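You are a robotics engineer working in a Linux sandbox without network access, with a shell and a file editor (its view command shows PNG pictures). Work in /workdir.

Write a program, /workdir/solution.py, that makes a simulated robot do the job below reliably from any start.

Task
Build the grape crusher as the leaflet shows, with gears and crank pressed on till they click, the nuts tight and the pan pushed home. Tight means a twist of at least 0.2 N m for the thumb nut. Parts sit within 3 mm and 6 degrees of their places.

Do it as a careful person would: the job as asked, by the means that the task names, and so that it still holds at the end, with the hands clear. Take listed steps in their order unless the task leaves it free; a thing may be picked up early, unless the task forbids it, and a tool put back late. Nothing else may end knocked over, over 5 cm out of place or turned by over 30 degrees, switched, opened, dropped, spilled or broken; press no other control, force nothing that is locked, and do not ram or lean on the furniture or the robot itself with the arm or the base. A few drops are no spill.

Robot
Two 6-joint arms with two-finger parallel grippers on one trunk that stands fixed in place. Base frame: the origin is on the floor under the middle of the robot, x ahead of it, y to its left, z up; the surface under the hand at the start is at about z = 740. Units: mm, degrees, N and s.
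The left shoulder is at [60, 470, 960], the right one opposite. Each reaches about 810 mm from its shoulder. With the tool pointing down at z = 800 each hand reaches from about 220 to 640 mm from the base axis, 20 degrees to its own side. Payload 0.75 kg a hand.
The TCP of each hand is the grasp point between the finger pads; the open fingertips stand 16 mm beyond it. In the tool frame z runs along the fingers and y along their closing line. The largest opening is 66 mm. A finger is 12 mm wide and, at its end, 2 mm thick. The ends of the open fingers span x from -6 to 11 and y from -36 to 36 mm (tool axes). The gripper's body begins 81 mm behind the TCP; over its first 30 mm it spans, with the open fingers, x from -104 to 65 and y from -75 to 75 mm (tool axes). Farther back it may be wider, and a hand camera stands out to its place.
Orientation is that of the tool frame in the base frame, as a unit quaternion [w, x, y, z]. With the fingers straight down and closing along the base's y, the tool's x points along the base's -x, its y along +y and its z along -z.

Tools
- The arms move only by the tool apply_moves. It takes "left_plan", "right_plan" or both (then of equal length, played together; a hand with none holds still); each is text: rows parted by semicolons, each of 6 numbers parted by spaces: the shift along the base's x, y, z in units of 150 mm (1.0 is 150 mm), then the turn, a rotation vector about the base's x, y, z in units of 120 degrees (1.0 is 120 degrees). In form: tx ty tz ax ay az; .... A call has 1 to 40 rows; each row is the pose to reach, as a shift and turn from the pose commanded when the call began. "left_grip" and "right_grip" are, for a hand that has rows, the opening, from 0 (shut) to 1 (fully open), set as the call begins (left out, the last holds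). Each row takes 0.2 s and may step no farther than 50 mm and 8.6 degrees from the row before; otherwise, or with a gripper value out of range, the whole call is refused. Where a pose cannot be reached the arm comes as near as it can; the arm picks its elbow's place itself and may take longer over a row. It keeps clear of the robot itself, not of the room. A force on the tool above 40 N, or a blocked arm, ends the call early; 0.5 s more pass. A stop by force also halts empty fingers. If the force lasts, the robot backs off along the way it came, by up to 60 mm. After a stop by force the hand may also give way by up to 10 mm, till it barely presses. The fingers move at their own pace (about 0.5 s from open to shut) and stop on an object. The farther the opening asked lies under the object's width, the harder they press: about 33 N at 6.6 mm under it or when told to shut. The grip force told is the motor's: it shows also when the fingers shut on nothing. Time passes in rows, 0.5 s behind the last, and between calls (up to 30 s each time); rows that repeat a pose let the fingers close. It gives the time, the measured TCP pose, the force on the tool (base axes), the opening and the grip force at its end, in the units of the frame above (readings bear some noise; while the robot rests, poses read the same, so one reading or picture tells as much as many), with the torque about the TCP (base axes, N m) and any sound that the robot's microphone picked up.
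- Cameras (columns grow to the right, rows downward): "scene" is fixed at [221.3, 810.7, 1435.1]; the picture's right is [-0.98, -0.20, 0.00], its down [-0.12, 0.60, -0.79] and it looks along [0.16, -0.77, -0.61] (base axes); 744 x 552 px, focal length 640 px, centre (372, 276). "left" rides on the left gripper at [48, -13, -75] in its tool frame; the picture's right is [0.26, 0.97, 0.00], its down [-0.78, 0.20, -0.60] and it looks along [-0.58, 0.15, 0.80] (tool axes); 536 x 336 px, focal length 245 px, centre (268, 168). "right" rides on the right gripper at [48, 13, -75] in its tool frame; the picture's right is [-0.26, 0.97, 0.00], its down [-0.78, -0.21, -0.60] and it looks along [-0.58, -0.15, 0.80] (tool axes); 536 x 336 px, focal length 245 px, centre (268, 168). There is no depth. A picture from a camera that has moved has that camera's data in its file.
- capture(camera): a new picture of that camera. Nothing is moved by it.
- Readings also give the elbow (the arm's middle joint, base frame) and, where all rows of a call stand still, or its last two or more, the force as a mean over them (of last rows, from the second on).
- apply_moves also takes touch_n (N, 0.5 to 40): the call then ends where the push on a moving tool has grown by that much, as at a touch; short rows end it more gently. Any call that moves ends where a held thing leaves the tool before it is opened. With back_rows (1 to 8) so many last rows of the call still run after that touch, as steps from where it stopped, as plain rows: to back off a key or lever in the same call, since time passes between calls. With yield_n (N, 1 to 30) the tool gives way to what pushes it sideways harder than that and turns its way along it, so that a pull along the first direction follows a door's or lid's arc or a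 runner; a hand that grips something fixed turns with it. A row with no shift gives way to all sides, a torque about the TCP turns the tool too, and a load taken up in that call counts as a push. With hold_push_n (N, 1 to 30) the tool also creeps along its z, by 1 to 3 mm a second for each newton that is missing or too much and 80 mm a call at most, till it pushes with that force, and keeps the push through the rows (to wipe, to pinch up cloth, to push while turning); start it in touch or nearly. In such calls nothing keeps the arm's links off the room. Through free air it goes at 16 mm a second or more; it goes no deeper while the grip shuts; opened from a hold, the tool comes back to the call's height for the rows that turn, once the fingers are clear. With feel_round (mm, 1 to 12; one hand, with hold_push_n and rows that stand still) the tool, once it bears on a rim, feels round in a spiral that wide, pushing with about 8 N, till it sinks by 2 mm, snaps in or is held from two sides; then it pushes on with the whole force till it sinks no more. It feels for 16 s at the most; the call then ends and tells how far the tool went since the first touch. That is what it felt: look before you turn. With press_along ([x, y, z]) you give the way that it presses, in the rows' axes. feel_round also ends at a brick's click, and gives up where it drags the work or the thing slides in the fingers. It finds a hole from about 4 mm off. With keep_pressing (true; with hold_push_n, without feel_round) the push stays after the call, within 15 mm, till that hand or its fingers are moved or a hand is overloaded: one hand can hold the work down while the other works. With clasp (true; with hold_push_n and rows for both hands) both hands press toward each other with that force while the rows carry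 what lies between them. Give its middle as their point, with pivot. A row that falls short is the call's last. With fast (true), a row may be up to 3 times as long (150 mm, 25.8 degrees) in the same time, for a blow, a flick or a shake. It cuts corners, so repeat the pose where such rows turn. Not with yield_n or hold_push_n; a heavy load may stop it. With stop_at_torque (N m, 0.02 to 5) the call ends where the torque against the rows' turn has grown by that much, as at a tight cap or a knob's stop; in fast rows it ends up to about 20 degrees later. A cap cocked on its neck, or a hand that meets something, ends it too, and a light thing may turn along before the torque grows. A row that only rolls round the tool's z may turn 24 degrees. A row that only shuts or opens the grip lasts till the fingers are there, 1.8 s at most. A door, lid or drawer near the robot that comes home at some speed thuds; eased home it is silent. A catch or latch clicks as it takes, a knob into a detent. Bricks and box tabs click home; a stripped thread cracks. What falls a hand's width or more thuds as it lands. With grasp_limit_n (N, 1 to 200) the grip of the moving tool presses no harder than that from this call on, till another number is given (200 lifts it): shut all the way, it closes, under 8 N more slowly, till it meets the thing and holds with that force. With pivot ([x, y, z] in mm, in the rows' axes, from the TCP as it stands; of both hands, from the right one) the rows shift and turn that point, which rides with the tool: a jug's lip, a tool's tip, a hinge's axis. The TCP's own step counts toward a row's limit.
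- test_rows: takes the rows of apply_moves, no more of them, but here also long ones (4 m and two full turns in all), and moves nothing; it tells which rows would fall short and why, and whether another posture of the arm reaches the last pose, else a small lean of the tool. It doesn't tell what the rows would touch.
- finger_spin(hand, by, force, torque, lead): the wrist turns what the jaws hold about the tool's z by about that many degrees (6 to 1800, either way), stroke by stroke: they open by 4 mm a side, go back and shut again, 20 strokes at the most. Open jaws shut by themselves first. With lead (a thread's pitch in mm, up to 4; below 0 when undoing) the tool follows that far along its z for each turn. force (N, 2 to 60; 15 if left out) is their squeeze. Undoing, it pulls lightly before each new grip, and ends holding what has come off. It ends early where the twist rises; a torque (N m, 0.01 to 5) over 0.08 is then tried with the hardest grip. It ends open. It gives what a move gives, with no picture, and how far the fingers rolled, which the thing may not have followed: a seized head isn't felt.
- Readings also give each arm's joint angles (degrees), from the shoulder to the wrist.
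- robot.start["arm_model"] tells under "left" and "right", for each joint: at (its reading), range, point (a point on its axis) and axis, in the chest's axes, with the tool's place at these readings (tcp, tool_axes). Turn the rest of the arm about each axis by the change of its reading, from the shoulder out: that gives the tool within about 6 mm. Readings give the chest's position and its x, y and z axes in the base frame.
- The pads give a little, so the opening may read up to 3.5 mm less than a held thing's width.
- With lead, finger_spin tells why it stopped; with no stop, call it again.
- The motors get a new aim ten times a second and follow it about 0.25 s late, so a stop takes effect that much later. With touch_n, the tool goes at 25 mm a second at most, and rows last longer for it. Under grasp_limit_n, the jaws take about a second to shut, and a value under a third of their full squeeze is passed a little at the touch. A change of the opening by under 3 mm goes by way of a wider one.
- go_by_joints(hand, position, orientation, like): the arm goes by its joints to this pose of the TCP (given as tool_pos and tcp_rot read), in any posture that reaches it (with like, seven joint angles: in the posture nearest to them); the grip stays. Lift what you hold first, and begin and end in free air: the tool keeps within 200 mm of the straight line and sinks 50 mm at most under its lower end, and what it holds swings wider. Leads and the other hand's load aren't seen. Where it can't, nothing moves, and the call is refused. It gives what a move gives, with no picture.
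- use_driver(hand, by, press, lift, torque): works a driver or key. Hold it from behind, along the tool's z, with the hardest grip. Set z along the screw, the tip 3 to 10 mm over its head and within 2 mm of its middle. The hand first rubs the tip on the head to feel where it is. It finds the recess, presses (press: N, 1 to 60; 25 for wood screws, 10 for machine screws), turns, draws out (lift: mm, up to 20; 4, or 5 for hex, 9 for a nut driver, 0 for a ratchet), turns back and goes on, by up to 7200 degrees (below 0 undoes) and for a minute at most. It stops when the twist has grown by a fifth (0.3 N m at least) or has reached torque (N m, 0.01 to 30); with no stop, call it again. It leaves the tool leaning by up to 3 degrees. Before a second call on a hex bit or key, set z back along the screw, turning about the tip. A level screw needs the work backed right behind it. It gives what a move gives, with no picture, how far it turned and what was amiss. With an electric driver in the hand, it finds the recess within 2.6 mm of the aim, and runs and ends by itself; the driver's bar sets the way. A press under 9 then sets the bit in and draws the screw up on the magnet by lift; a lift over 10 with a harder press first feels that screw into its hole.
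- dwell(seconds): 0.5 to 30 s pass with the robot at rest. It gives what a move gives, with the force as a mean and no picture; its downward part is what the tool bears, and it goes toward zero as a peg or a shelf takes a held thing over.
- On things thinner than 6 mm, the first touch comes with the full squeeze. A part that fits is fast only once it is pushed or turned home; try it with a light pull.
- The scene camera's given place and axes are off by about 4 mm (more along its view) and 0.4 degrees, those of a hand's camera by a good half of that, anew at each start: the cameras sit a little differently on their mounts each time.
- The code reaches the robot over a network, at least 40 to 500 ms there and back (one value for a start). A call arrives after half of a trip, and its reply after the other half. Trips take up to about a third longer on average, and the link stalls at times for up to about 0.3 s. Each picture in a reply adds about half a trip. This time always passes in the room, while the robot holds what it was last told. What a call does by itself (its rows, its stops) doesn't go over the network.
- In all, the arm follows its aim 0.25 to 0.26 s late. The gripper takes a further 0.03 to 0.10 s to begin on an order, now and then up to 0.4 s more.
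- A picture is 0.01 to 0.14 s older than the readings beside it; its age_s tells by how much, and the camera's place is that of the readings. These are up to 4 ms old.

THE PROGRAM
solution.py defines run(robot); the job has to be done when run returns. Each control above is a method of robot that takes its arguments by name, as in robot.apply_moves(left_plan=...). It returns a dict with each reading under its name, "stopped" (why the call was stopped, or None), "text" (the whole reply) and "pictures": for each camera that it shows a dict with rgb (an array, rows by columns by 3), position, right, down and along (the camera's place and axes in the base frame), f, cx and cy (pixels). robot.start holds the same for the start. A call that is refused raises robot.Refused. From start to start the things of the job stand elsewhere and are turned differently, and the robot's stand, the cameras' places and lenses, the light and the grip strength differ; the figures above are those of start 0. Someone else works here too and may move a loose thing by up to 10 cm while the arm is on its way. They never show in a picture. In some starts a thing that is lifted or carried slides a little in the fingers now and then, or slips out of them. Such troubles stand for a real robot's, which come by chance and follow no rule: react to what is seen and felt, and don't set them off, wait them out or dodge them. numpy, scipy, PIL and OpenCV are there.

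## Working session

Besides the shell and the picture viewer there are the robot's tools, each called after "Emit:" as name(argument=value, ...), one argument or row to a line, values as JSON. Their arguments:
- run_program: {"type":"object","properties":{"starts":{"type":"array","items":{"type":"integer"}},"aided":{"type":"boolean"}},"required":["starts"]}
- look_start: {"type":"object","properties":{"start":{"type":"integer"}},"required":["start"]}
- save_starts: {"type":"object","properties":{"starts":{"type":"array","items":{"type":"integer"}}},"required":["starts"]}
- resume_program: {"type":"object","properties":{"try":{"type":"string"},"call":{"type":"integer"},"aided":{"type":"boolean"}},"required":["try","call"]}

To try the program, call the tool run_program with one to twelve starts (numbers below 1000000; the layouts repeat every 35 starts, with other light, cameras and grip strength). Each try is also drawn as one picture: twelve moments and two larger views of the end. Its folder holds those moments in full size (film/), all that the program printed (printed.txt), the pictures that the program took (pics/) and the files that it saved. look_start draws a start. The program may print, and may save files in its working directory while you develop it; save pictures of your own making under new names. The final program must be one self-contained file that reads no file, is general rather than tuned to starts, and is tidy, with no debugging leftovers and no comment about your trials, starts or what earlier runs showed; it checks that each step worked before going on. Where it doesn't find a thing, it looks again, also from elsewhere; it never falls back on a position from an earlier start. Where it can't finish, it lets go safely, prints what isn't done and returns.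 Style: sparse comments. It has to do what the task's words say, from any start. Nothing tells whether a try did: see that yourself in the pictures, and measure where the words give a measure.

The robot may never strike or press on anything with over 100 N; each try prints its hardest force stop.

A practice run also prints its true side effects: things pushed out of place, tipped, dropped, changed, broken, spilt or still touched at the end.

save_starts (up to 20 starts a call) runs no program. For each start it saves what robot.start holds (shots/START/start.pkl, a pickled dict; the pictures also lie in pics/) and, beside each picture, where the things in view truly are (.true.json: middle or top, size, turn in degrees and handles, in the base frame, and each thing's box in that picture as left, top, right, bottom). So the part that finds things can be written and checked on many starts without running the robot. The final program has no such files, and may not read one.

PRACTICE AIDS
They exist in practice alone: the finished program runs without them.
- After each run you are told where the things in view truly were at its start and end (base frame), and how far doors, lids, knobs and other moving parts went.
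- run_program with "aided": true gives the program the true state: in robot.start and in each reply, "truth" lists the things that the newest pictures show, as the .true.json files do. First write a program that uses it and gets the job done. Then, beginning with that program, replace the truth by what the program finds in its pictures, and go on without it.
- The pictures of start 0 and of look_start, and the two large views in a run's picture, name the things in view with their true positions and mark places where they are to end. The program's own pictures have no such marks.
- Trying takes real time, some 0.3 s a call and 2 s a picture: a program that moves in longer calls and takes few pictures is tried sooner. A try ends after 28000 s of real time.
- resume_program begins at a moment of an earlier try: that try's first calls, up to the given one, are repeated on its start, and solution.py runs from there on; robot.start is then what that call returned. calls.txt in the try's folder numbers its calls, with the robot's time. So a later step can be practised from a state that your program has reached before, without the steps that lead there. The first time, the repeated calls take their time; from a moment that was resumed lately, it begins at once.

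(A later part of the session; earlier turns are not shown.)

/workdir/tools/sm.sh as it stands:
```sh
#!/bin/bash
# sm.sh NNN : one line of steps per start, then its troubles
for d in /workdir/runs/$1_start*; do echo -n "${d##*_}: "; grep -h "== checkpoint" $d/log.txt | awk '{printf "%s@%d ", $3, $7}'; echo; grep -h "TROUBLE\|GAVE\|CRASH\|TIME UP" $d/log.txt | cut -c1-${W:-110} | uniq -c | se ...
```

Emit:
run_program(
  starts=[35,36,37,39,40,41,42,46,47,48,63,67],
  aided=true,
)

```text
start 35: the program ran to its end; ended at 1317 s after 654 calls; force stops 0; side effects: none; picture: runs/037_start35/film.png
truly, at the start (base frame, mm): mash pan middle [348.0, 315.0, 773.0], turned 81.0 degrees; bearing block middle [623.0, 59.0, 748.0], turned 89.0 degrees; bearing block middle [349.0, -38.0, 748.0], turned 29.0 degrees; bearing block middle [442.0, 83.0, 748.0], turned -59.0 degrees; bearing block middle [472.0, 389.0, 748.0], turned -45.0 degrees; short shaft roller middle [434.0, -255.0, 776.0], turned -86.0 degrees; long shaft roller middle [428.0, -326.0, 776.0], turned -86.0 degrees; clamp bar middle [443.0, -521.0, 749.0], turned 176.0 degrees; clamp bar middle [664.0, -437.0, 747.0], turned -94.0 degrees; hopper middle [601.0, 258.0, 775.0], turned -15.0 degrees; gear middle [490.0, -388.0, 795.0], turned -86.0 degrees; gear middle [494.0, -452.0, 795.0], turned -86.0 degrees; crank middle [366.0, 153.0, 798.0], turned -90.0 degrees; thumb nut middle [304.0, -232.0, 748.0], turned -22.0 degrees; thumb nut middle [560.0, -285.0, 759.0], turned -61.0 degrees; thumb nut middle [315.0, -414.0, 748.0], turned 32.0 degrees
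truly, at the end (base frame, mm): mash pan middle [460.0, -49.0, 772.0], turned -90.0 degrees; clamp bar middle [529.0, -50.0, 856.0], turned 90.0 degrees; clamp bar middle [428.0, -50.0, 856.0], turned -90.0 degrees; hopper middle [477.0, -50.0, 890.0], turned -90.0 degrees; gear middle [414.0, -28.0, 841.0], turned -90.0 degrees; gear middle [414.0, -72.0, 841.0], turned -90.0 degrees; crank middle [385.0, -77.0, 819.0], turned -90.0 degrees; thumb nut middle [428.0, -130.0, 876.0], turned -143.0 degrees; thumb nut middle [315.0, -414.0, 748.0], turned 32.0 degrees; thumb nut middle [554.0, -347.0, 759.0], turned 27.0 degrees; roller board middle [475.0, -351.0, 775.0], turned -86.0 degrees; hopper board middle [440.0, 242.0, 787.0], turned -90.0 degrees

start 36: the program ran to its end; ended at 2408 s after 1555 calls; force stops 0; side effects: none; picture: runs/037_start36/film.png
truly, at the start (base frame, mm): mash pan middle [360.0, 218.0, 773.0], turned 62.0 degrees; bearing block middle [385.0, -182.0, 748.0], turned -125.0 degrees; bearing block middle [485.0, -16.0, 749.0], turned -16.0 degrees; bearing block middle [370.0, -103.0, 748.0], turned -151.0 degrees; short shaft roller middle [468.0, -343.0, 776.0], turned -92.0 degrees; long shaft roller middle [456.0, -413.0, 776.0], turned -92.0 degrees; clamp bar middle [442.0, -275.0, 749.0], turned -178.0 degrees; clamp bar middle [666.0, -358.0, 749.0], turned 86.0 degrees; hopper middle [561.0, 136.0, 776.0], turned 7.0 degrees; gear middle [512.0, -481.0, 795.0], turned -92.0 degrees; gear middle [510.0, -545.0, 795.0], turned -92.0 degrees; crank middle [382.0, 53.0, 798.0], turned -90.0 degrees; thumb nut middle [306.0, -510.0, 748.0], turned -43.0 degrees; thumb nut middle [537.0, -585.0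, 750.0], turned 50.0 degrees; thumb nut middle [311.0, -571.0, 748.0], turned 134.0 degrees; thumb nut middle [589.0, -495.0, 759.0], turned -79.0 degrees
truly, at the end (base frame, mm): mash pan middle [509.0, -148.0, 772.0], turned -89.0 degrees; short shaft roller middle [522.0, -126.0, 841.0], turned -89.0 degrees; long shaft roller middle [513.0, -168.0, 841.0], turned -89.0 degrees; clamp bar middle [577.0, -147.0, 856.0], turned -89.0 degrees; clamp bar middle [477.0, -148.0, 856.0], turned 91.0 degrees; hopper middle [526.0, -148.0, 890.0], turned 91.0 degrees; gear middle [462.0, -127.0, 841.0], turned -89.0 degrees; gear middle [463.0, -169.0, 841.0], turned 91.0 degrees; crank middle [382.0, 53.0, 798.0], turned -90.0 degrees; thumb nut middle [306.0, -510.0, 748.0], turned -43.0 degrees; thumb nut middle [537.0, -585.0, 750.0], turned 50.0 degrees; thumb nut middle [576.0, -67.0, 882.0], turned 136.0 degrees; thumb nut middle [589.0, -495.0, 759.0], turned -79.0 degrees; crusher frame middle [514.0, -148.0, 811.0], turned -89.0 degrees; hopper board middle [457.0, 141.0, 787.0], turned -90.0 degrees; grape crusher leaflet middle [832.0, -156.0, 873.0], turned -91.0 degrees

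start 37: the program ran to its end; ended at 1190 s after 680 calls; force stops 0; side effects: none; picture: runs/037_start37/film.png
truly, at the start (base frame, mm): mash pan middle [364.0, 336.0, 773.0], turned -26.0 degrees; bearing block middle [429.0, 167.0, 759.0], turned 164.0 degrees; bearing block middle [303.0, -18.0, 748.0], turned -22.0 degrees; bearing block middle [274.0, 121.0, 757.0], turned -37.0 degrees; bearing block middle [274.0, 51.0, 748.0], turned 111.0 degrees; short shaft roller middle [404.0, -244.0, 776.0], turned -90.0 degrees; long shaft roller middle [394.0, -314.0, 776.0], turned -90.0 degrees; clamp bar middle [638.0, -359.0, 750.0], turned -179.0 degrees; clamp bar middle [477.0, -497.0, 749.0], turned 173.0 degrees; hopper middle [518.0, 241.0, 776.0], turned -91.0 degrees; gear middle [452.0, -380.0, 795.0], turned -90.0 degrees; gear middle [452.0, -444.0, 795.0], turned -90.0 degrees; crank middle [357.0, 156.0, 798.0], turned -91.0 degrees; thumb nut middle [561.0, -218.0, 759.0], turned 95.0 degrees; thumb nut middle [300.0, -255.0, 759.0], turned -29.0 degrees; thumb nut middle [271.0, -162.0, 748.0], turned 140.0 degrees
truly, at the end (base frame, mm): mash pan middle [460.0, -51.0, 772.0], turned -90.0 degrees; short shaft roller middle [474.0, -30.0, 841.0], turned -90.0 degrees; long shaft roller middle [464.0, -72.0, 841.0], turned -90.0 degrees; clamp bar middle [429.0, -50.0, 856.0], turned -90.0 degrees; clamp bar middle [528.0, -50.0, 856.0], turned 90.0 degrees; hopper middle [478.0, -51.0, 890.0], turned -90.0 degrees; gear middle [414.0, -30.0, 841.0], turned -90.0 degrees; gear middle [414.0, -72.0, 841.0], turned -90.0 degrees; crank middle [384.0, -76.0, 819.0], turned -90.0 degrees; thumb nut middle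 [560.0, -219.0, 759.0], turned 95.0 degrees; thumb nut middle [299.0, -254.0, 759.0], turned -29.0 degrees; thumb nut middle [428.0, 30.0, 876.0], turned 1.0 degrees; thumb nut middle [384.0, -378.0, 759.0], turned 35.0 degrees; cocktail napkin middle [406.0, 598.0, 755.0], its own corners [[382.0, 620.0, 744.0], [371.0, 720.0, 741.0], [395.0, 536.0, 772.0], [487.0, 552.0, 740.0]], 32% lying open; roller board middle [439.0, -342.0, 775.0], turned -90.0 degrees; hopper board middle [433.0, 243.0, 787.0], turned -91.0 degrees

start 39: the program ran to its end; ended at 978 s after 503 calls; force stops 0; side effects: crusher bush1 on the floor; picture: runs/037_start39/film.png
truly, at the start (base frame, mm): mash pan middle [425.0, 360.0, 773.0], turned -27.0 degrees; bearing block middle [560.0, 121.0, 749.0], turned 3.0 degrees; bearing block middle [332.0, 0.0, 748.0], turned 7.0 degrees; bearing block middle [365.0, -77.0, 748.0], turned 121.0 degrees; bearing block middle [531.0, 391.0, 759.0], turned -42.0 degrees; short shaft roller middle [451.0, -275.0, 776.0], turned -82.0 degrees; long shaft roller middle [451.0, -346.0, 776.0], turned -82.0 degrees; clamp bar middle [587.0, -356.0, 760.0], turned -82.0 degrees; clamp bar middle [649.0, -388.0, 760.0], turned 83.0 degrees; hopper middle [680.0, 311.0, 774.0], turned -168.0 degrees; gear middle [517.0, -404.0, 795.0], turned -82.0 degrees; gear middle [526.0, -467.0, 795.0], turned -82.0 degrees; crank middle [445.0, 170.0, 798.0], turned -85.0 degrees; thumb nut middle [699.0, -312.0, 748.0], turned -113.0 degrees; thumb nut middle [650.0, -249.0, 748.0], turned 156.0 degrees; thumb nut middle [355.0, -154.0, 748.0], turned 16.0 degrees
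truly, at the end (base frame, mm): mash pan middle [510.0, -50.0, 772.0], turned -90.0 degrees; bearing block middle [539.0, -73.0, 770.0], turned -115.0 degrees; bearing block middle [409.0, -209.0, 748.0], turned -46.0 degrees; bearing block middle [531.0, 391.0, 759.0], turned -42.0 degrees; short shaft roller middle [451.0, -275.0, 776.0], turned -82.0 degrees; long shaft roller middle [451.0, -346.0, 776.0], turned -82.0 degrees; clamp bar middle [587.0, -356.0, 760.0], turned -82.0 degrees; clamp bar middle [649.0, -388.0, 760.0], turned 83.0 degrees; hopper middle [680.0, 311.0, 774.0], turned -168.0 degrees; gear middle [517.0, -404.0, 795.0], turned -82.0 degrees; gear middle [526.0, -467.0, 795.0], turned -82.0 degrees; crank middle [445.0, 170.0, 798.0], turned -85.0 degrees; thumb nut middle [699.0, -312.0, 748.0], turned -113.0 degrees; thumb nut middle [650.0, -249.0, 748.0], turned 156.0 degrees; thumb nut middle [355.0, -154.0, 748.0], turned 16.0 degrees; cocktail napkin middle [455.0, 598.0, 755.0], its own corners [[432.0, 620.0, 744.0], [421.0, 720.0, 741.0], [444.0, 536.0, 773.0], [537.0, 552.0, 740.0]], 32% lying open

start 40: the program ran to its end; ended at 1725 s after 1075 calls; force stops 0; side effects: none; picture: runs/037_start40/film.png
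truly, at the start (base frame, mm): mash pan middle [389.0, 347.0, 773.0], turned 101.0 degrees; bearing block middle [541.0, 32.0, 748.0], turned -150.0 degrees; bearing block middle [298.0, 164.0, 748.0], turned 94.0 degrees; bearing block middle [480.0, 96.0, 759.0], turned 144.0 degrees; bearing block middle [362.0, 158.0, 759.0], turned 89.0 degrees; short shaft roller middle [455.0, -294.0, 776.0], turned -90.0 degrees; long shaft roller middle [445.0, -364.0, 776.0], turned -90.0 degrees; clamp bar middle [536.0, -541.0, 747.0], turned -177.0 degrees; clamp bar middle [622.0, -465.0, 760.0], turned 8.0 degrees; hopper middle [600.0, 237.0, 776.0], turned 21.0 degrees; gear middle [503.0, -430.0, 795.0], turned -90.0 degrees; crank middle [407.0, 135.0, 798.0], turned -94.0 degrees; thumb nut middle [667.0, -371.0, 748.0], turned -169.0 degrees; thumb nut middle [572.0, -399.0, 759.0], turned -128.0 degrees; thumb nut middle [558.0, -344.0, 759.0], turned 156.0 degrees; thumb nut middle [460.0, -418.0, 759.0], turned -20.0 degrees
truly, at the end (base frame, mm): mash pan middle [510.0, -99.0, 772.0], turned -90.0 degrees; long shaft roller middle [514.0, -121.0, 841.0], turned -90.0 degrees; clamp bar middle [478.0, -99.0, 856.0], turned 90.0 degrees; clamp bar middle [578.0, -100.0, 856.0], turned 90.0 degrees; hopper middle [529.0, -101.0, 890.0], turned -90.0 degrees; gear middle [464.0, -78.0, 841.0], turned -90.0 degrees; gear middle [464.0, -122.0, 841.0], turned -90.0 degrees; crank middle [435.0, -129.0, 820.0], turned -90.0 degrees; thumb nut middle [667.0, -371.0, 748.0], turned -169.0 degrees; thumb nut middle [572.0, -399.0, 759.0], turned -128.0 degrees; thumb nut middle [558.0, -344.0, 759.0], turned 156.0 degrees; thumb nut middle [578.0, -20.0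, 876.0], turned 49.0 degrees; cocktail napkin middle [455.0, 548.0, 755.0], its own corners [[432.0, 570.0, 744.0], [421.0, 670.0, 741.0], [444.0, 486.0, 773.0], [537.0, 502.0, 740.0]], 32% lying open; roller board middle [490.0, -392.0, 775.0], turned -90.0 degrees

start 41: the program ran to its end; ended at 647 s after 308 calls; force stops 0; side effects: none; picture: runs/037_start41/film.png
truly, at the start (base frame, mm): mash pan middle [373.0, 262.0, 773.0], turned -66.0 degrees; bearing block middle [399.0, -106.0, 748.0], turned -114.0 degrees; bearing block middle [313.0, 117.0, 748.0], turned 6.0 degrees; bearing block middle [600.0, 138.0, 759.0], turned -179.0 degrees; bearing block middle [629.0, 17.0, 748.0], turned 50.0 degrees; short shaft roller middle [455.0, -294.0, 776.0], turned -90.0 degrees; long shaft roller middle [445.0, -364.0, 776.0], turned -90.0 degrees; clamp bar middle [701.0, -403.0, 750.0], turned -180.0 degrees; clamp bar middle [694.0, -344.0, 750.0], turned -171.0 degrees; hopper middle [576.0, 334.0, 776.0], turned -107.0 degrees; gear middle [503.0, -430.0, 795.0], turned -90.0 degrees; gear middle [503.0, -494.0, 795.0], turned -90.0 degrees; crank middle [450.0, 104.0, 798.0], turned -86.0 degrees; thumb nut middle [306.0, -355.0, 748.0], turned -84.0 degrees; thumb nut middle [398.0, -535.0, 752.0], turned 179.0 degrees; thumb nut middle [635.0, -460.0, 759.0], turned -125.0 degrees
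truly, at the end (base frame, mm): mash pan middle [510.0, -99.0, 772.0], turned -90.0 degrees; bearing block middle [578.0, -78.0, 836.0], turned -90.0 degrees; bearing block middle [578.0, -121.0, 836.0], turned 90.0 degrees; bearing block middle [478.0, -79.0, 836.0], turned 90.0 degrees; bearing block middle [633.0, 4.0, 748.0], turned 39.0 degrees; short shaft roller middle [455.0, -294.0, 776.0], turned -90.0 degrees; long shaft roller middle [445.0, -364.0, 776.0], turned -90.0 degrees; clamp bar middle [701.0, -403.0, 750.0], turned -180.0 degrees; clamp bar middle [694.0, -344.0, 750.0], turned -171.0 degrees; hopper middle [576.0, 334.0, 776.0], turned -107.0 degrees; gear middle [503.0, -430.0, 795.0], turned -90.0 degrees; gear middle [503.0, -494.0, 795.0], turned -90.0 degrees; crank middle [450.0, 104.0, 798.0], turned -86.0 degrees; thumb nut middle [306.0, -355.0, 748.0], turned -84.0 degrees; thumb nut middle [398.0, -535.0, 752.0], turned 179.0 degrees; thumb nut middle [635.0, -460.0, 759.0], turned -125.0 degrees

start 42: the program ran to its end; ended at 1773 s after 899 calls; force stops 0; side effects: none; picture: runs/037_start42/film.png
truly, at the start (base frame, mm): mash pan middle [385.0, 368.0, 770.0], turned -47.0 degrees; bearing block middle [464.0, 69.0, 752.0], turned 50.0 degrees; bearing block middle [352.0, -88.0, 748.0], turned -138.0 degrees; bearing block middle [524.0, 43.0, 748.0], turned 139.0 degrees; bearing block middle [306.0, -110.0, 748.0], turned -24.0 degrees; short shaft roller middle [454.0, -294.0, 776.0], turned -90.0 degrees; long shaft roller middle [444.0, -364.0, 776.0], turned -90.0 degrees; clamp bar middle [495.0, -226.0, 749.0], turned -179.0 degrees; clamp bar middle [675.0, -432.0, 749.0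], turned 95.0 degrees; hopper middle [618.0, 263.0, 776.0], turned -67.0 degrees; gear middle [502.0, -430.0, 795.0], turned -90.0 degrees; gear middle [503.0, -494.0, 795.0], turned -90.0 degrees; crank middle [459.0, 125.0, 798.0], turned -84.0 degrees; thumb nut middle [488.0, -532.0, 751.0], turned 179.0 degrees; thumb nut middle [367.0, -237.0, 748.0], turned -127.0 degrees; thumb nut middle [584.0, -533.0, 751.0], turned 137.0 degrees
truly, at the end (base frame, mm): mash pan middle [510.0, -99.0, 772.0], turned -90.0 degrees; short shaft roller middle [524.0, -79.0, 841.0], turned -90.0 degrees; clamp bar middle [578.0, -100.0, 856.0], turned -90.0 degrees; clamp bar middle [478.0, -100.0, 856.0], turned 90.0 degrees; hopper middle [529.0, -100.0, 890.0], turned -90.0 degrees; gear middle [464.0, -79.0, 841.0], turned -90.0 degrees; gear middle [464.0, -121.0, 841.0], turned -90.0 degrees; crank middle [434.0, -127.0, 820.0], turned -90.0 degrees; thumb nut middle [488.0, -532.0, 751.0], turned 179.0 degrees; thumb nut middle [578.0, -20.0, 876.0], turned 143.0 degrees; thumb nut middle [584.0, -533.0, 751.0], turned 137.0 degrees; thumb nut middle [480.0, -572.0, 748.0], turned 163.0 degrees; cocktail napkin middle [455.0, 548.0, 755.0], its own corners [[432.0, 570.0, 744.0], [421.0, 670.0, 741.0], [444.0, 486.0, 773.0], [537.0, 502.0, 740.0]], 32% lying open; roller board middle [489.0, -392.0, 775.0], turned -90.0 degrees

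start 46: the program ran to its end; ended at 919 s after 412 calls; force stops 0; side effects: crusher bush2 on the floor; picture: runs/037_start46/film.png
truly, at the start (base frame, mm): mash pan middle [521.0, 324.0, 773.0], turned -85.0 degrees; bearing block middle [434.0, -53.0, 748.0], turned -75.0 degrees; bearing block middle [418.0, 110.0, 748.0], turned 33.0 degrees; bearing block middle [473.0, 82.0, 748.0], turned -173.0 degrees; bearing block middle [364.0, 326.0, 748.0], turned 75.0 degrees; short shaft roller middle [505.0, -244.0, 776.0], turned -90.0 degrees; long shaft roller middle [495.0, -314.0, 776.0], turned -90.0 degrees; clamp bar middle [721.0, -392.0, 749.0], turned -86.0 degrees; clamp bar middle [493.0, -502.0, 755.0], turned 92.0 degrees; hopper middle [696.0, 334.0, 776.0], turned 133.0 degrees; gear middle [553.0, -380.0, 795.0], turned -90.0 degrees; gear middle [553.0, -444.0, 795.0], turned -90.0 degrees; crank middle [508.0, 159.0, 798.0], turned -85.0 degrees; thumb nut middle [391.0, -244.0, 759.0], turned 7.0 degrees; thumb nut middle [379.0, -287.0, 751.0], turned -21.0 degrees; thumb nut middle [406.0, -184.0, 748.0], turned -148.0 degrees
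truly, at the end (base frame, mm): mash pan middle [560.0, -49.0, 772.0], turned -90.0 degrees; bearing block middle [398.0, -508.0, 748.0], turned 90.0 degrees; bearing block middle [414.0, 118.0, 748.0], turned 10.0 degrees; bearing block middle [231.0, -74.0, 8.0], turned -22.0 degrees; bearing block middle [364.0, 326.0, 748.0], turned 75.0 degrees; short shaft roller middle [505.0, -244.0, 776.0], turned -90.0 degrees; long shaft roller middle [495.0, -314.0, 776.0], turned -90.0 degrees; clamp bar middle [721.0, -392.0, 749.0], turned -86.0 degrees; clamp bar middle [493.0, -502.0, 755.0], turned 92.0 degrees; hopper middle [696.0, 334.0, 776.0], turned 133.0 degrees; gear middle [553.0, -380.0, 795.0], turned -90.0 degrees; gear middle [553.0, -444.0, 795.0], turned -90.0 degrees; crank middle [508.0, 159.0, 798.0], turned -85.0 degrees; thumb nut middle [391.0, -244.0, 759.0], turned 7.0 degrees; thumb nut middle [379.0, -287.0, 751.0], turned -21.0 degrees; thumb nut middle [406.0, -184.0, 748.0], turned -148.0 degrees

start 47: the program ran to its end; ended at 586 s after 333 calls; force stops 0; side effects: none; picture: runs/037_start47/film.png
truly, at the start (base frame, mm): mash pan middle [429.0, 474.0, 768.0], turned 141.0 degrees; bearing block middle [614.0, 129.0, 748.0], turned 106.0 degrees; bearing block middle [495.0, 240.0, 759.0], turned -117.0 degrees; bearing block middle [337.0, -30.0, 748.0], turned 44.0 degrees; bearing block middle [358.0, 133.0, 748.0], turned 59.0 degrees; short shaft roller middle [469.0, -211.0, 776.0], turned -88.0 degrees; long shaft roller middle [461.0, -282.0, 776.0], turned -88.0 degrees; clamp bar middle [376.0, -493.0, 749.0], turned -163.0 degrees; clamp bar middle [697.0, -229.0, 749.0], turned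 -95.0 degrees; hopper middle [637.0, 340.0, 776.0], turned -71.0 degrees; gear middle [521.0, -346.0, 795.0], turned -88.0 degrees; gear middle [523.0, -410.0, 795.0], turned -88.0 degrees; crank middle [434.0, 210.0, 798.0], turned -89.0 degrees; thumb nut middle [615.0, -301.0, 759.0], turned 81.0 degrees; thumb nut middle [643.0, -443.0, 752.0], turned 16.0 degrees; thumb nut middle [382.0, -409.0, 759.0], turned -164.0 degrees
truly, at the end (base frame, mm): mash pan middle [510.0, -1.0, 772.0], turned -90.0 degrees; bearing block middle [478.0, 21.0, 836.0], turned -90.0 degrees; bearing block middle [478.0, -21.0, 836.0], turned 90.0 degrees; bearing block middle [578.0, 21.0, 836.0], turned -90.0 degrees; short shaft roller middle [524.0, 21.0, 841.0], turned -90.0 degrees; long shaft roller middle [513.0, -21.0, 841.0], turned -90.0 degrees; clamp bar middle [578.0, 0.0, 856.0], turned 90.0 degrees; clamp bar middle [697.0, -229.0, 749.0], turned -95.0 degrees; hopper middle [637.0, 340.0, 776.0], turned -71.0 degrees; gear middle [521.0, -346.0, 795.0], turned -88.0 degrees; gear middle [523.0, -410.0, 795.0], turned -88.0 degrees; crank middle [434.0, 210.0, 798.0], turned -89.0 degrees; thumb nut middle [615.0, -301.0, 759.0], turned 81.0 degrees; thumb nut middle [643.0, -443.0, 752.0], turned 16.0 degrees; thumb nut middle [382.0, -409.0, 759.0], turned -164.0 degrees; thumb nut middle [446.0, -346.0, 759.0], turned -167.0 degrees

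start 48: the program ran to its end; ended at 648 s after 293 calls; force stops 0; side effects: none; picture: runs/037_start48/film.png
truly, at the start (base frame, mm): mash pan middle [393.0, 330.0, 773.0], turned -19.0 degrees; bearing block middle [482.0, 184.0, 759.0], turned -106.0 degrees; bearing block middle [621.0, 41.0, 748.0], turned 179.0 degrees; bearing block middle [334.0, 209.0, 748.0], turned 6.0 degrees; bearing block middle [492.0, 116.0, 749.0], turned 43.0 degrees; short shaft roller middle [487.0, -243.0, 776.0], turned -91.0 degrees; long shaft roller middle [476.0, -313.0, 776.0], turned -91.0 degrees; clamp bar middle [591.0, -310.0, 760.0], turned 89.0 degrees; clamp bar middle [506.0, -541.0, 749.0], turned -15.0 degrees; hopper middle [620.0, 357.0, 776.0], turned -6.0 degrees; gear middle [532.0, -380.0, 795.0], turned -91.0 degrees; gear middle [531.0, -444.0, 795.0], turned -91.0 degrees; crank middle [426.0, 184.0, 798.0], turned -97.0 degrees; thumb nut middle [586.0, -489.0, 752.0], turned -8.0 degrees; thumb nut middle [306.0, -190.0, 748.0], turned -63.0 degrees; thumb nut middle [307.0, -453.0, 748.0], turned 134.0 degrees
truly, at the end (base frame, mm): mash pan middle [510.0, -50.0, 772.0], turned -90.0 degrees; bearing block middle [578.0, -71.0, 836.0], turned 90.0 degrees; bearing block middle [641.0, -53.0, 748.0], turned 173.0 degrees; bearing block middle [478.0, -29.0, 836.0], turned -90.0 degrees; bearing block middle [578.0, -29.0, 836.0], turned 90.0 degrees; short shaft roller middle [487.0, -243.0, 776.0], turned -91.0 degrees; long shaft roller middle [476.0, -313.0, 776.0], turned -91.0 degrees; clamp bar middle [591.0, -310.0, 760.0], turned 89.0 degrees; clamp bar middle [506.0, -541.0, 749.0], turned -15.0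 degrees; hopper middle [620.0, 357.0, 776.0], turned -6.0 degrees; gear middle [532.0, -380.0, 795.0], turned -91.0 degrees; gear middle [531.0, -444.0, 795.0], turned -91.0 degrees; crank middle [426.0, 184.0, 798.0], turned -97.0 degrees; thumb nut middle [586.0, -489.0, 752.0], turned -8.0 degrees; thumb nut middle [306.0, -190.0, 748.0], turned -63.0 degrees; thumb nut middle [307.0, -453.0, 748.0], turned 134.0 degrees

start 63: the program ran to its end; ended at 200 s after 93 calls; force stops 0; side effects: none; picture: runs/037_start63/film.png
truly, at the start (base frame, mm): mash pan middle [317.0, 462.0, 773.0], turned -165.0 degrees; bearing block middle [623.0, 239.0, 748.0], turned 165.0 degrees; bearing block middle [277.0, 254.0, 759.0], turned 51.0 degrees; bearing block middle [615.0, 385.0, 748.0], turned 35.0 degrees; bearing block middle [346.0, 152.0, 748.0], turned -43.0 degrees; short shaft roller middle [405.0, -144.0, 776.0], turned -90.0 degrees; long shaft roller middle [395.0, -214.0, 776.0], turned -90.0 degrees; clamp bar middle [473.0, -382.0, 750.0], turned -180.0 degrees; clamp bar middle [657.0, -258.0, 749.0], turned -125.0 degrees; hopper middle [483.0, 327.0, 776.0], turned -97.0 degrees; gear middle [453.0, -280.0, 795.0], turned -90.0 degrees; gear middle [453.0, -344.0, 795.0], turned -90.0 degrees; crank middle [335.0, 268.0, 798.0], turned -98.0 degrees; thumb nut middle [548.0, -200.0, 759.0], turned -178.0 degrees; thumb nut middle [323.0, -408.0, 748.0], turned 31.0 degrees; thumb nut middle [383.0, -443.0, 748.0], turned -172.0 degrees
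truly, at the end (base frame, mm): mash pan middle [399.0, 52.0, 772.0], turned -92.0 degrees; bearing block middle [277.0, 254.0, 759.0], turned 51.0 degrees; bearing block middle [615.0, 385.0, 748.0], turned 35.0 degrees; bearing block middle [346.0, 152.0, 748.0], turned -43.0 degrees; short shaft roller middle [405.0, -144.0, 776.0], turned -90.0 degrees; long shaft roller middle [395.0, -214.0, 776.0], turned -90.0 degrees; clamp bar middle [473.0, -382.0, 750.0], turned -180.0 degrees; clamp bar middle [657.0, -258.0, 749.0], turned -125.0 degrees; hopper middle [483.0, 327.0, 776.0], turned -97.0 degrees; gear middle [453.0, -280.0, 795.0], turned -90.0 degrees; gear middle [453.0, -344.0, 795.0], turned -90.0 degrees; crank middle [335.0, 268.0, 798.0], turned -98.0 degrees; thumb nut middle [548.0, -200.0, 759.0], turned -178.0 degrees; thumb nut middle [323.0, -408.0, 748.0], turned 31.0 degrees; thumb nut middle [383.0, -443.0, 748.0], turned -172.0 degrees; thumb nut middle [280.0, -286.0, 751.0], turned 64.0 degrees

start 67: the program ran to its end; ended at 239 s after 121 calls; force stops 1, the hardest at 40 N; side effects: none; picture: runs/037_start67/film.png
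truly, at the start (base frame, mm): mash pan middle [385.0, 410.0, 773.0], turned 91.0 degrees; bearing block middle [665.0, 239.0, 748.0], turned -15.0 degrees; bearing block middle [300.0, 141.0, 748.0], turned -23.0 degrees; bearing block middle [384.0, 45.0, 748.0], turned 77.0 degrees; bearing block middle [373.0, 136.0, 748.0], turned 150.0 degrees; short shaft roller middle [463.0, -193.0, 776.0], turned -85.0 degrees; long shaft roller middle [460.0, -264.0, 776.0], turned -85.0 degrees; clamp bar middle [530.0, -461.0, 749.0], turned -178.0 degrees; clamp bar middle [685.0, -320.0, 747.0], turned -84.0 degrees; hopper middle [572.0, 248.0, 776.0], turned 94.0 degrees; gear middle [524.0, -324.0, 795.0], turned -85.0 degrees; gear middle [529.0, -388.0, 795.0], turned -85.0 degrees; crank middle [416.0, 203.0, 798.0], turned -90.0 degrees; thumb nut middle [378.0, -332.0, 759.0], turned -57.0 degrees; thumb nut middle [531.0, -356.0, 759.0], turned -26.0 degrees; thumb nut middle [587.0, -379.0, 759.0], turned -112.0 degrees
truly, at the end (base frame, mm): mash pan middle [535.0, -20.0, 772.0], turned -83.0 degrees; bearing block middle [665.0, 239.0, 748.0], turned -15.0 degrees; bearing block middle [534.0, 458.0, 748.0], turned -107.0 degrees; short shaft roller middle [463.0, -193.0, 776.0], turned -85.0 degrees; long shaft roller middle [460.0, -264.0, 776.0], turned -85.0 degrees; clamp bar middle [530.0, -461.0, 749.0], turned -178.0 degrees; clamp bar middle [685.0, -320.0, 747.0], turned -84.0 degrees; hopper middle [572.0, 248.0, 776.0], turned 94.0 degrees; gear middle [524.0, -324.0, 795.0], turned -85.0 degrees; gear middle [529.0, -388.0, 795.0], turned -85.0 degrees; thumb nut middle [378.0, -332.0, 759.0], turned -57.0 degrees; thumb nut middle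 [531.0, -356.0, 759.0], turned -26.0 degrees; thumb nut middle [587.0, -379.0, 759.0], turned -112.0 degrees; thumb nut middle [314.0, -221.0, 748.0], turned 175.0 degrees; cocktail napkin middle [455.0, 648.0, 755.0], its own corners [[432.0, 670.0, 744.0], [421.0, 770.0, 741.0], [444.0, 586.0, 773.0], [537.0, 602.0, 740.0]], 32% lying open
```

```bash
cd /workdir; W=120 tools/sm.sh 037; grep -h RSS runs/037*/log.txt | tr '\n' ' '
```

```text
start35: stock@78 pan@224 block1@267 block2@369 block3@419 block4@503 short@537 long@577 bar1@671 bar2@748 yellow@800 red@872 hopper@925 nut4@1242 crank@1297 lastcheck@1311 
    1 TROUBLE bar1 a bar has moved
    1 TROUBLE bar1 a bar was not where it had been seen
start36: stock@92 pan@263 block1@312 block2@345 block3@469 block4@551 short@580 long@609 bar1@692 bar2@735 yellow@782 red@836 hopper@941 
    1 TROUBLE pan a block was not where it had been seen
    1 TROUBLE nut1 a pose is out of reach
    1 TROUBLE nut1 a nut does not get tight
    1 TIME UP
start37: stock@136 pan@239 block1@309 block2@356 block3@401 block4@433 short@469 long@503 bar1@549 bar2@594 yellow@625 red@664 hopper@705 nut3@1101 crank@1144 lastcheck@1183 
    1 TROUBLE lastcheck the pan stands out
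start39: stock@108 pan@259 
    2 TROUBLE block1 a block does not go in
    1 TROUBLE block1 a block did not come away
    1 TROUBLE block1 not found: block
    2 TROUBLE block1 no hand can look at a place
    1 GAVE UP block1
start40: stock@70 pan@185 block1@241 block2@363 block3@421 block4@560 short@606 long@637 bar1@707 bar2@823 yellow@1006 red@1047 hopper@1099 nut1@1657 crank@1706 lastcheck@1720 
    1 TROUBLE yellow a yellow gear does not go in
start41: stock@84 pan@431 block1@475 block2@522 block3@641 
    1 TROUBLE pan the left arm was stopped on its way: stopped in row 1 (left hand): the held thing left the tool; the command
    1 TROUBLE pan a pan has gone astray
    1 TROUBLE block3 no hand can look at a place
    6 TROUBLE block4 no hand can look at a place
    1 GAVE UP block4
start42: stock@136 pan@345 block1@412 block2@468 block3@571 block4@672 short@721 long@762 bar1@846 bar2@930 yellow@988 red@1039 hopper@1097 nut1@1680 crank@1752 lastcheck@1767 
start46: stock@82 pan@283 
    1 TROUBLE pan a pan has moved
    1 TROUBLE pan a pan was not where it had been seen
    1 TROUBLE block1 not found: block
    3 TROUBLE block1 no hand can look at a place
    1 TROUBLE block1 not found: block
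    1 TROUBLE block1 no hand can look at a place
    1 GAVE UP block1
start47: stock@84 pan@208 block1@262 block2@362 block3@406 block4@451 short@491 long@522 bar1@573 
    1 TROUBLE bar1 no hand reaches a bar
    6 TROUBLE bar2 no hand reaches a bar
    1 GAVE UP bar2
start48: stock@254 pan@346 block1@466 block2@568 block3@641 
    1 TROUBLE block1 no hand can look at a place
    6 TROUBLE block4 no hand can look at a place
    1 GAVE UP block4
start63: stock@84 
    2 TROUBLE pan the left arm was stopped on its way: out of reach
    1 TROUBLE pan a pan did not come away
    2 TROUBLE pan the left arm was stopped on its way: out of reach
    1 TROUBLE pan a pan has moved
    1 GAVE UP pan
start67: stock@80 
    2 CRASH pan Traceback (most recent call last):
    1 TROUBLE pan a pan did not come away
    2 TROUBLE pan the left arm was stopped on its way: out of reach
    1 CRASH pan Traceback (most recent call last):
    1 GAVE UP pan
    1 CRASH withdraw Traceback (most recent call last):
    1 TROUBLE withdraw the left arm was stopped on its way: out of reach
RSS 207 cpu 93.14 RSS 206 cpu 126.37 RSS 206 cpu 88.76 RSS 207 cpu 217.51 RSS 205 cpu 92.33 RSS 211 cpu 70.32 RSS 204 cpu 106.86 RSS 207 cpu 201.01 RSS 208 cpu 93.33 RSS 230 cpu 86.67 RSS 209 cpu 33.22 RSS 208 cpu 38.21 
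```

```bash
cd /workdir; ls; wc -l src/*; cat mk.sh; cat tools/lg.sh; tools/sm.sh 037 | head -100
```

```text
mk.sh
old
pics
runs
shots
solution.py
src
start0
tools
v
   205 src/a_geom.py
   102 src/b_models.py
    77 src/c_kin.py
   219 src/d_view.py
    20 src/e1.py
    22 src/e2.py
   138 src/e_calib.py
   225 src/f_arm.py
   220 src/g_room.py
   156 src/h_find.py
   186 src/i_loose.py
   247 src/j_plan.py
   242 src/k_hand.py
   133 src/l_fit.py
   270 src/m_build.py
    28 src/t1.py
    30 src/t10.py
    36 src/t11.py
    19 src/t12.py
    22 src/t2.py
    28 src/t3.py
     6 src/t4.py
    30 src/t5.py
    21 src/t6.py
    16 src/t7.py
    26 src/t8.py
    28 src/t9.py
   165 src/v_core.py
   135 src/x_base.py
   100 src/x_dev.py
  3152 total
#!/bin/bash
cd /workdir; cat src/[a-n]_*.py src/x_dev.py src/$1.py > solution.py; python -c "import ast;ast.parse(open('solution.py').read())"
#!/bin/bash
# lg.sh dir [from-checkpoint]
sed -n "/== checkpoint ${2:-stock}/,\$p" /workdir/runs/$1/log.txt | grep -v "^  view\|    cal " | cut -c1-${W:-230}
start35: stock@78 pan@224 block1@267 block2@369 block3@419 block4@503 short@537 long@577 bar1@671 bar2@748 yellow@800 red@872 hopper@925 nut4@1242 crank@1297 lastcheck@1311 
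    1 TROUBLE bar1 a bar has moved
    1 TROUBLE bar1 a bar was not where it had been seen
start36: stock@92 pan@263 block1@312 block2@345 block3@469 block4@551 short@580 long@609 bar1@692 bar2@735 yellow@782 red@836 hopper@941 
    1 TROUBLE pan a block was not where it had been seen
    1 TROUBLE nut1 a pose is out of reach
    1 TROUBLE nut1 a nut does not get tight
    1 TIME UP
start37: stock@136 pan@239 block1@309 block2@356 block3@401 block4@433 short@469 long@503 bar1@549 bar2@594 yellow@625 red@664 hopper@705 nut3@1101 crank@1144 lastcheck@1183 
    1 TROUBLE lastcheck the pan stands out
start39: stock@108 pan@259 
    2 TROUBLE block1 a block does not go in
    1 TROUBLE block1 a block did not come away
    1 TROUBLE block1 not found: block
    2 TROUBLE block1 no hand can look at a place
    1 GAVE UP block1
start40: stock@70 pan@185 block1@241 block2@363 block3@421 block4@560 short@606 long@637 bar1@707 bar2@823 yellow@1006 red@1047 hopper@1099 nut1@1657 crank@1706 lastcheck@1720 
    1 TROUBLE yellow a yellow gear does not go in
start41: stock@84 pan@431 block1@475 block2@522 block3@641 
    1 TROUBLE pan the left arm was stopped on its way: stopped in row 1 (left hand): the held thing left the tool; t
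    1 TROUBLE pan a pan has gone astray
    1 TROUBLE block3 no hand can look at a place
    6 TROUBLE block4 no hand can look at a place
    1 GAVE UP block4
start42: stock@136 pan@345 block1@412 block2@468 block3@571 block4@672 short@721 long@762 bar1@846 bar2@930 yellow@988 red@1039 hopper@1097 nut1@1680 crank@1752 lastcheck@1767 
start46: stock@82 pan@283 
    1 TROUBLE pan a pan has moved
    1 TROUBLE pan a pan was not where it had been seen
    1 TROUBLE block1 not found: block
    3 TROUBLE block1 no hand can look at a place
    1 TROUBLE block1 not found: block
    1 TROUBLE block1 no hand can look at a place
    1 GAVE UP block1
start47: stock@84 pan@208 block1@262 block2@362 block3@406 block4@451 short@491 long@522 bar1@573 
    1 TROUBLE bar1 no hand reaches a bar
    6 TROUBLE bar2 no hand reaches a bar
    1 GAVE UP bar2
start48: stock@254 pan@346 block1@466 block2@568 block3@641 
    1 TROUBLE block1 no hand can look at a place
    6 TROUBLE block4 no hand can look at a place
    1 GAVE UP block4
start63: stock@84 
    2 TROUBLE pan the left arm was stopped on its way: out of reach
    1 TROUBLE pan a pan did not come away
    2 TROUBLE pan the left arm was stopped on its way: out of reach
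    1 TROUBLE pan a pan has moved
    1 GAVE UP pan
start67: stock@80 
    2 CRASH pan Traceback (most recent call last):
    1 TROUBLE pan a pan did not come away
    2 TROUBLE pan the left arm was stopped on its way: out of reach
    1 CRASH pan Traceback (most recent call last):
    1 GAVE UP pan
    1 CRASH withdraw Traceback (most recent call last):
    1 TROUBLE withdraw the left arm was stopped on its way: out of reach
```

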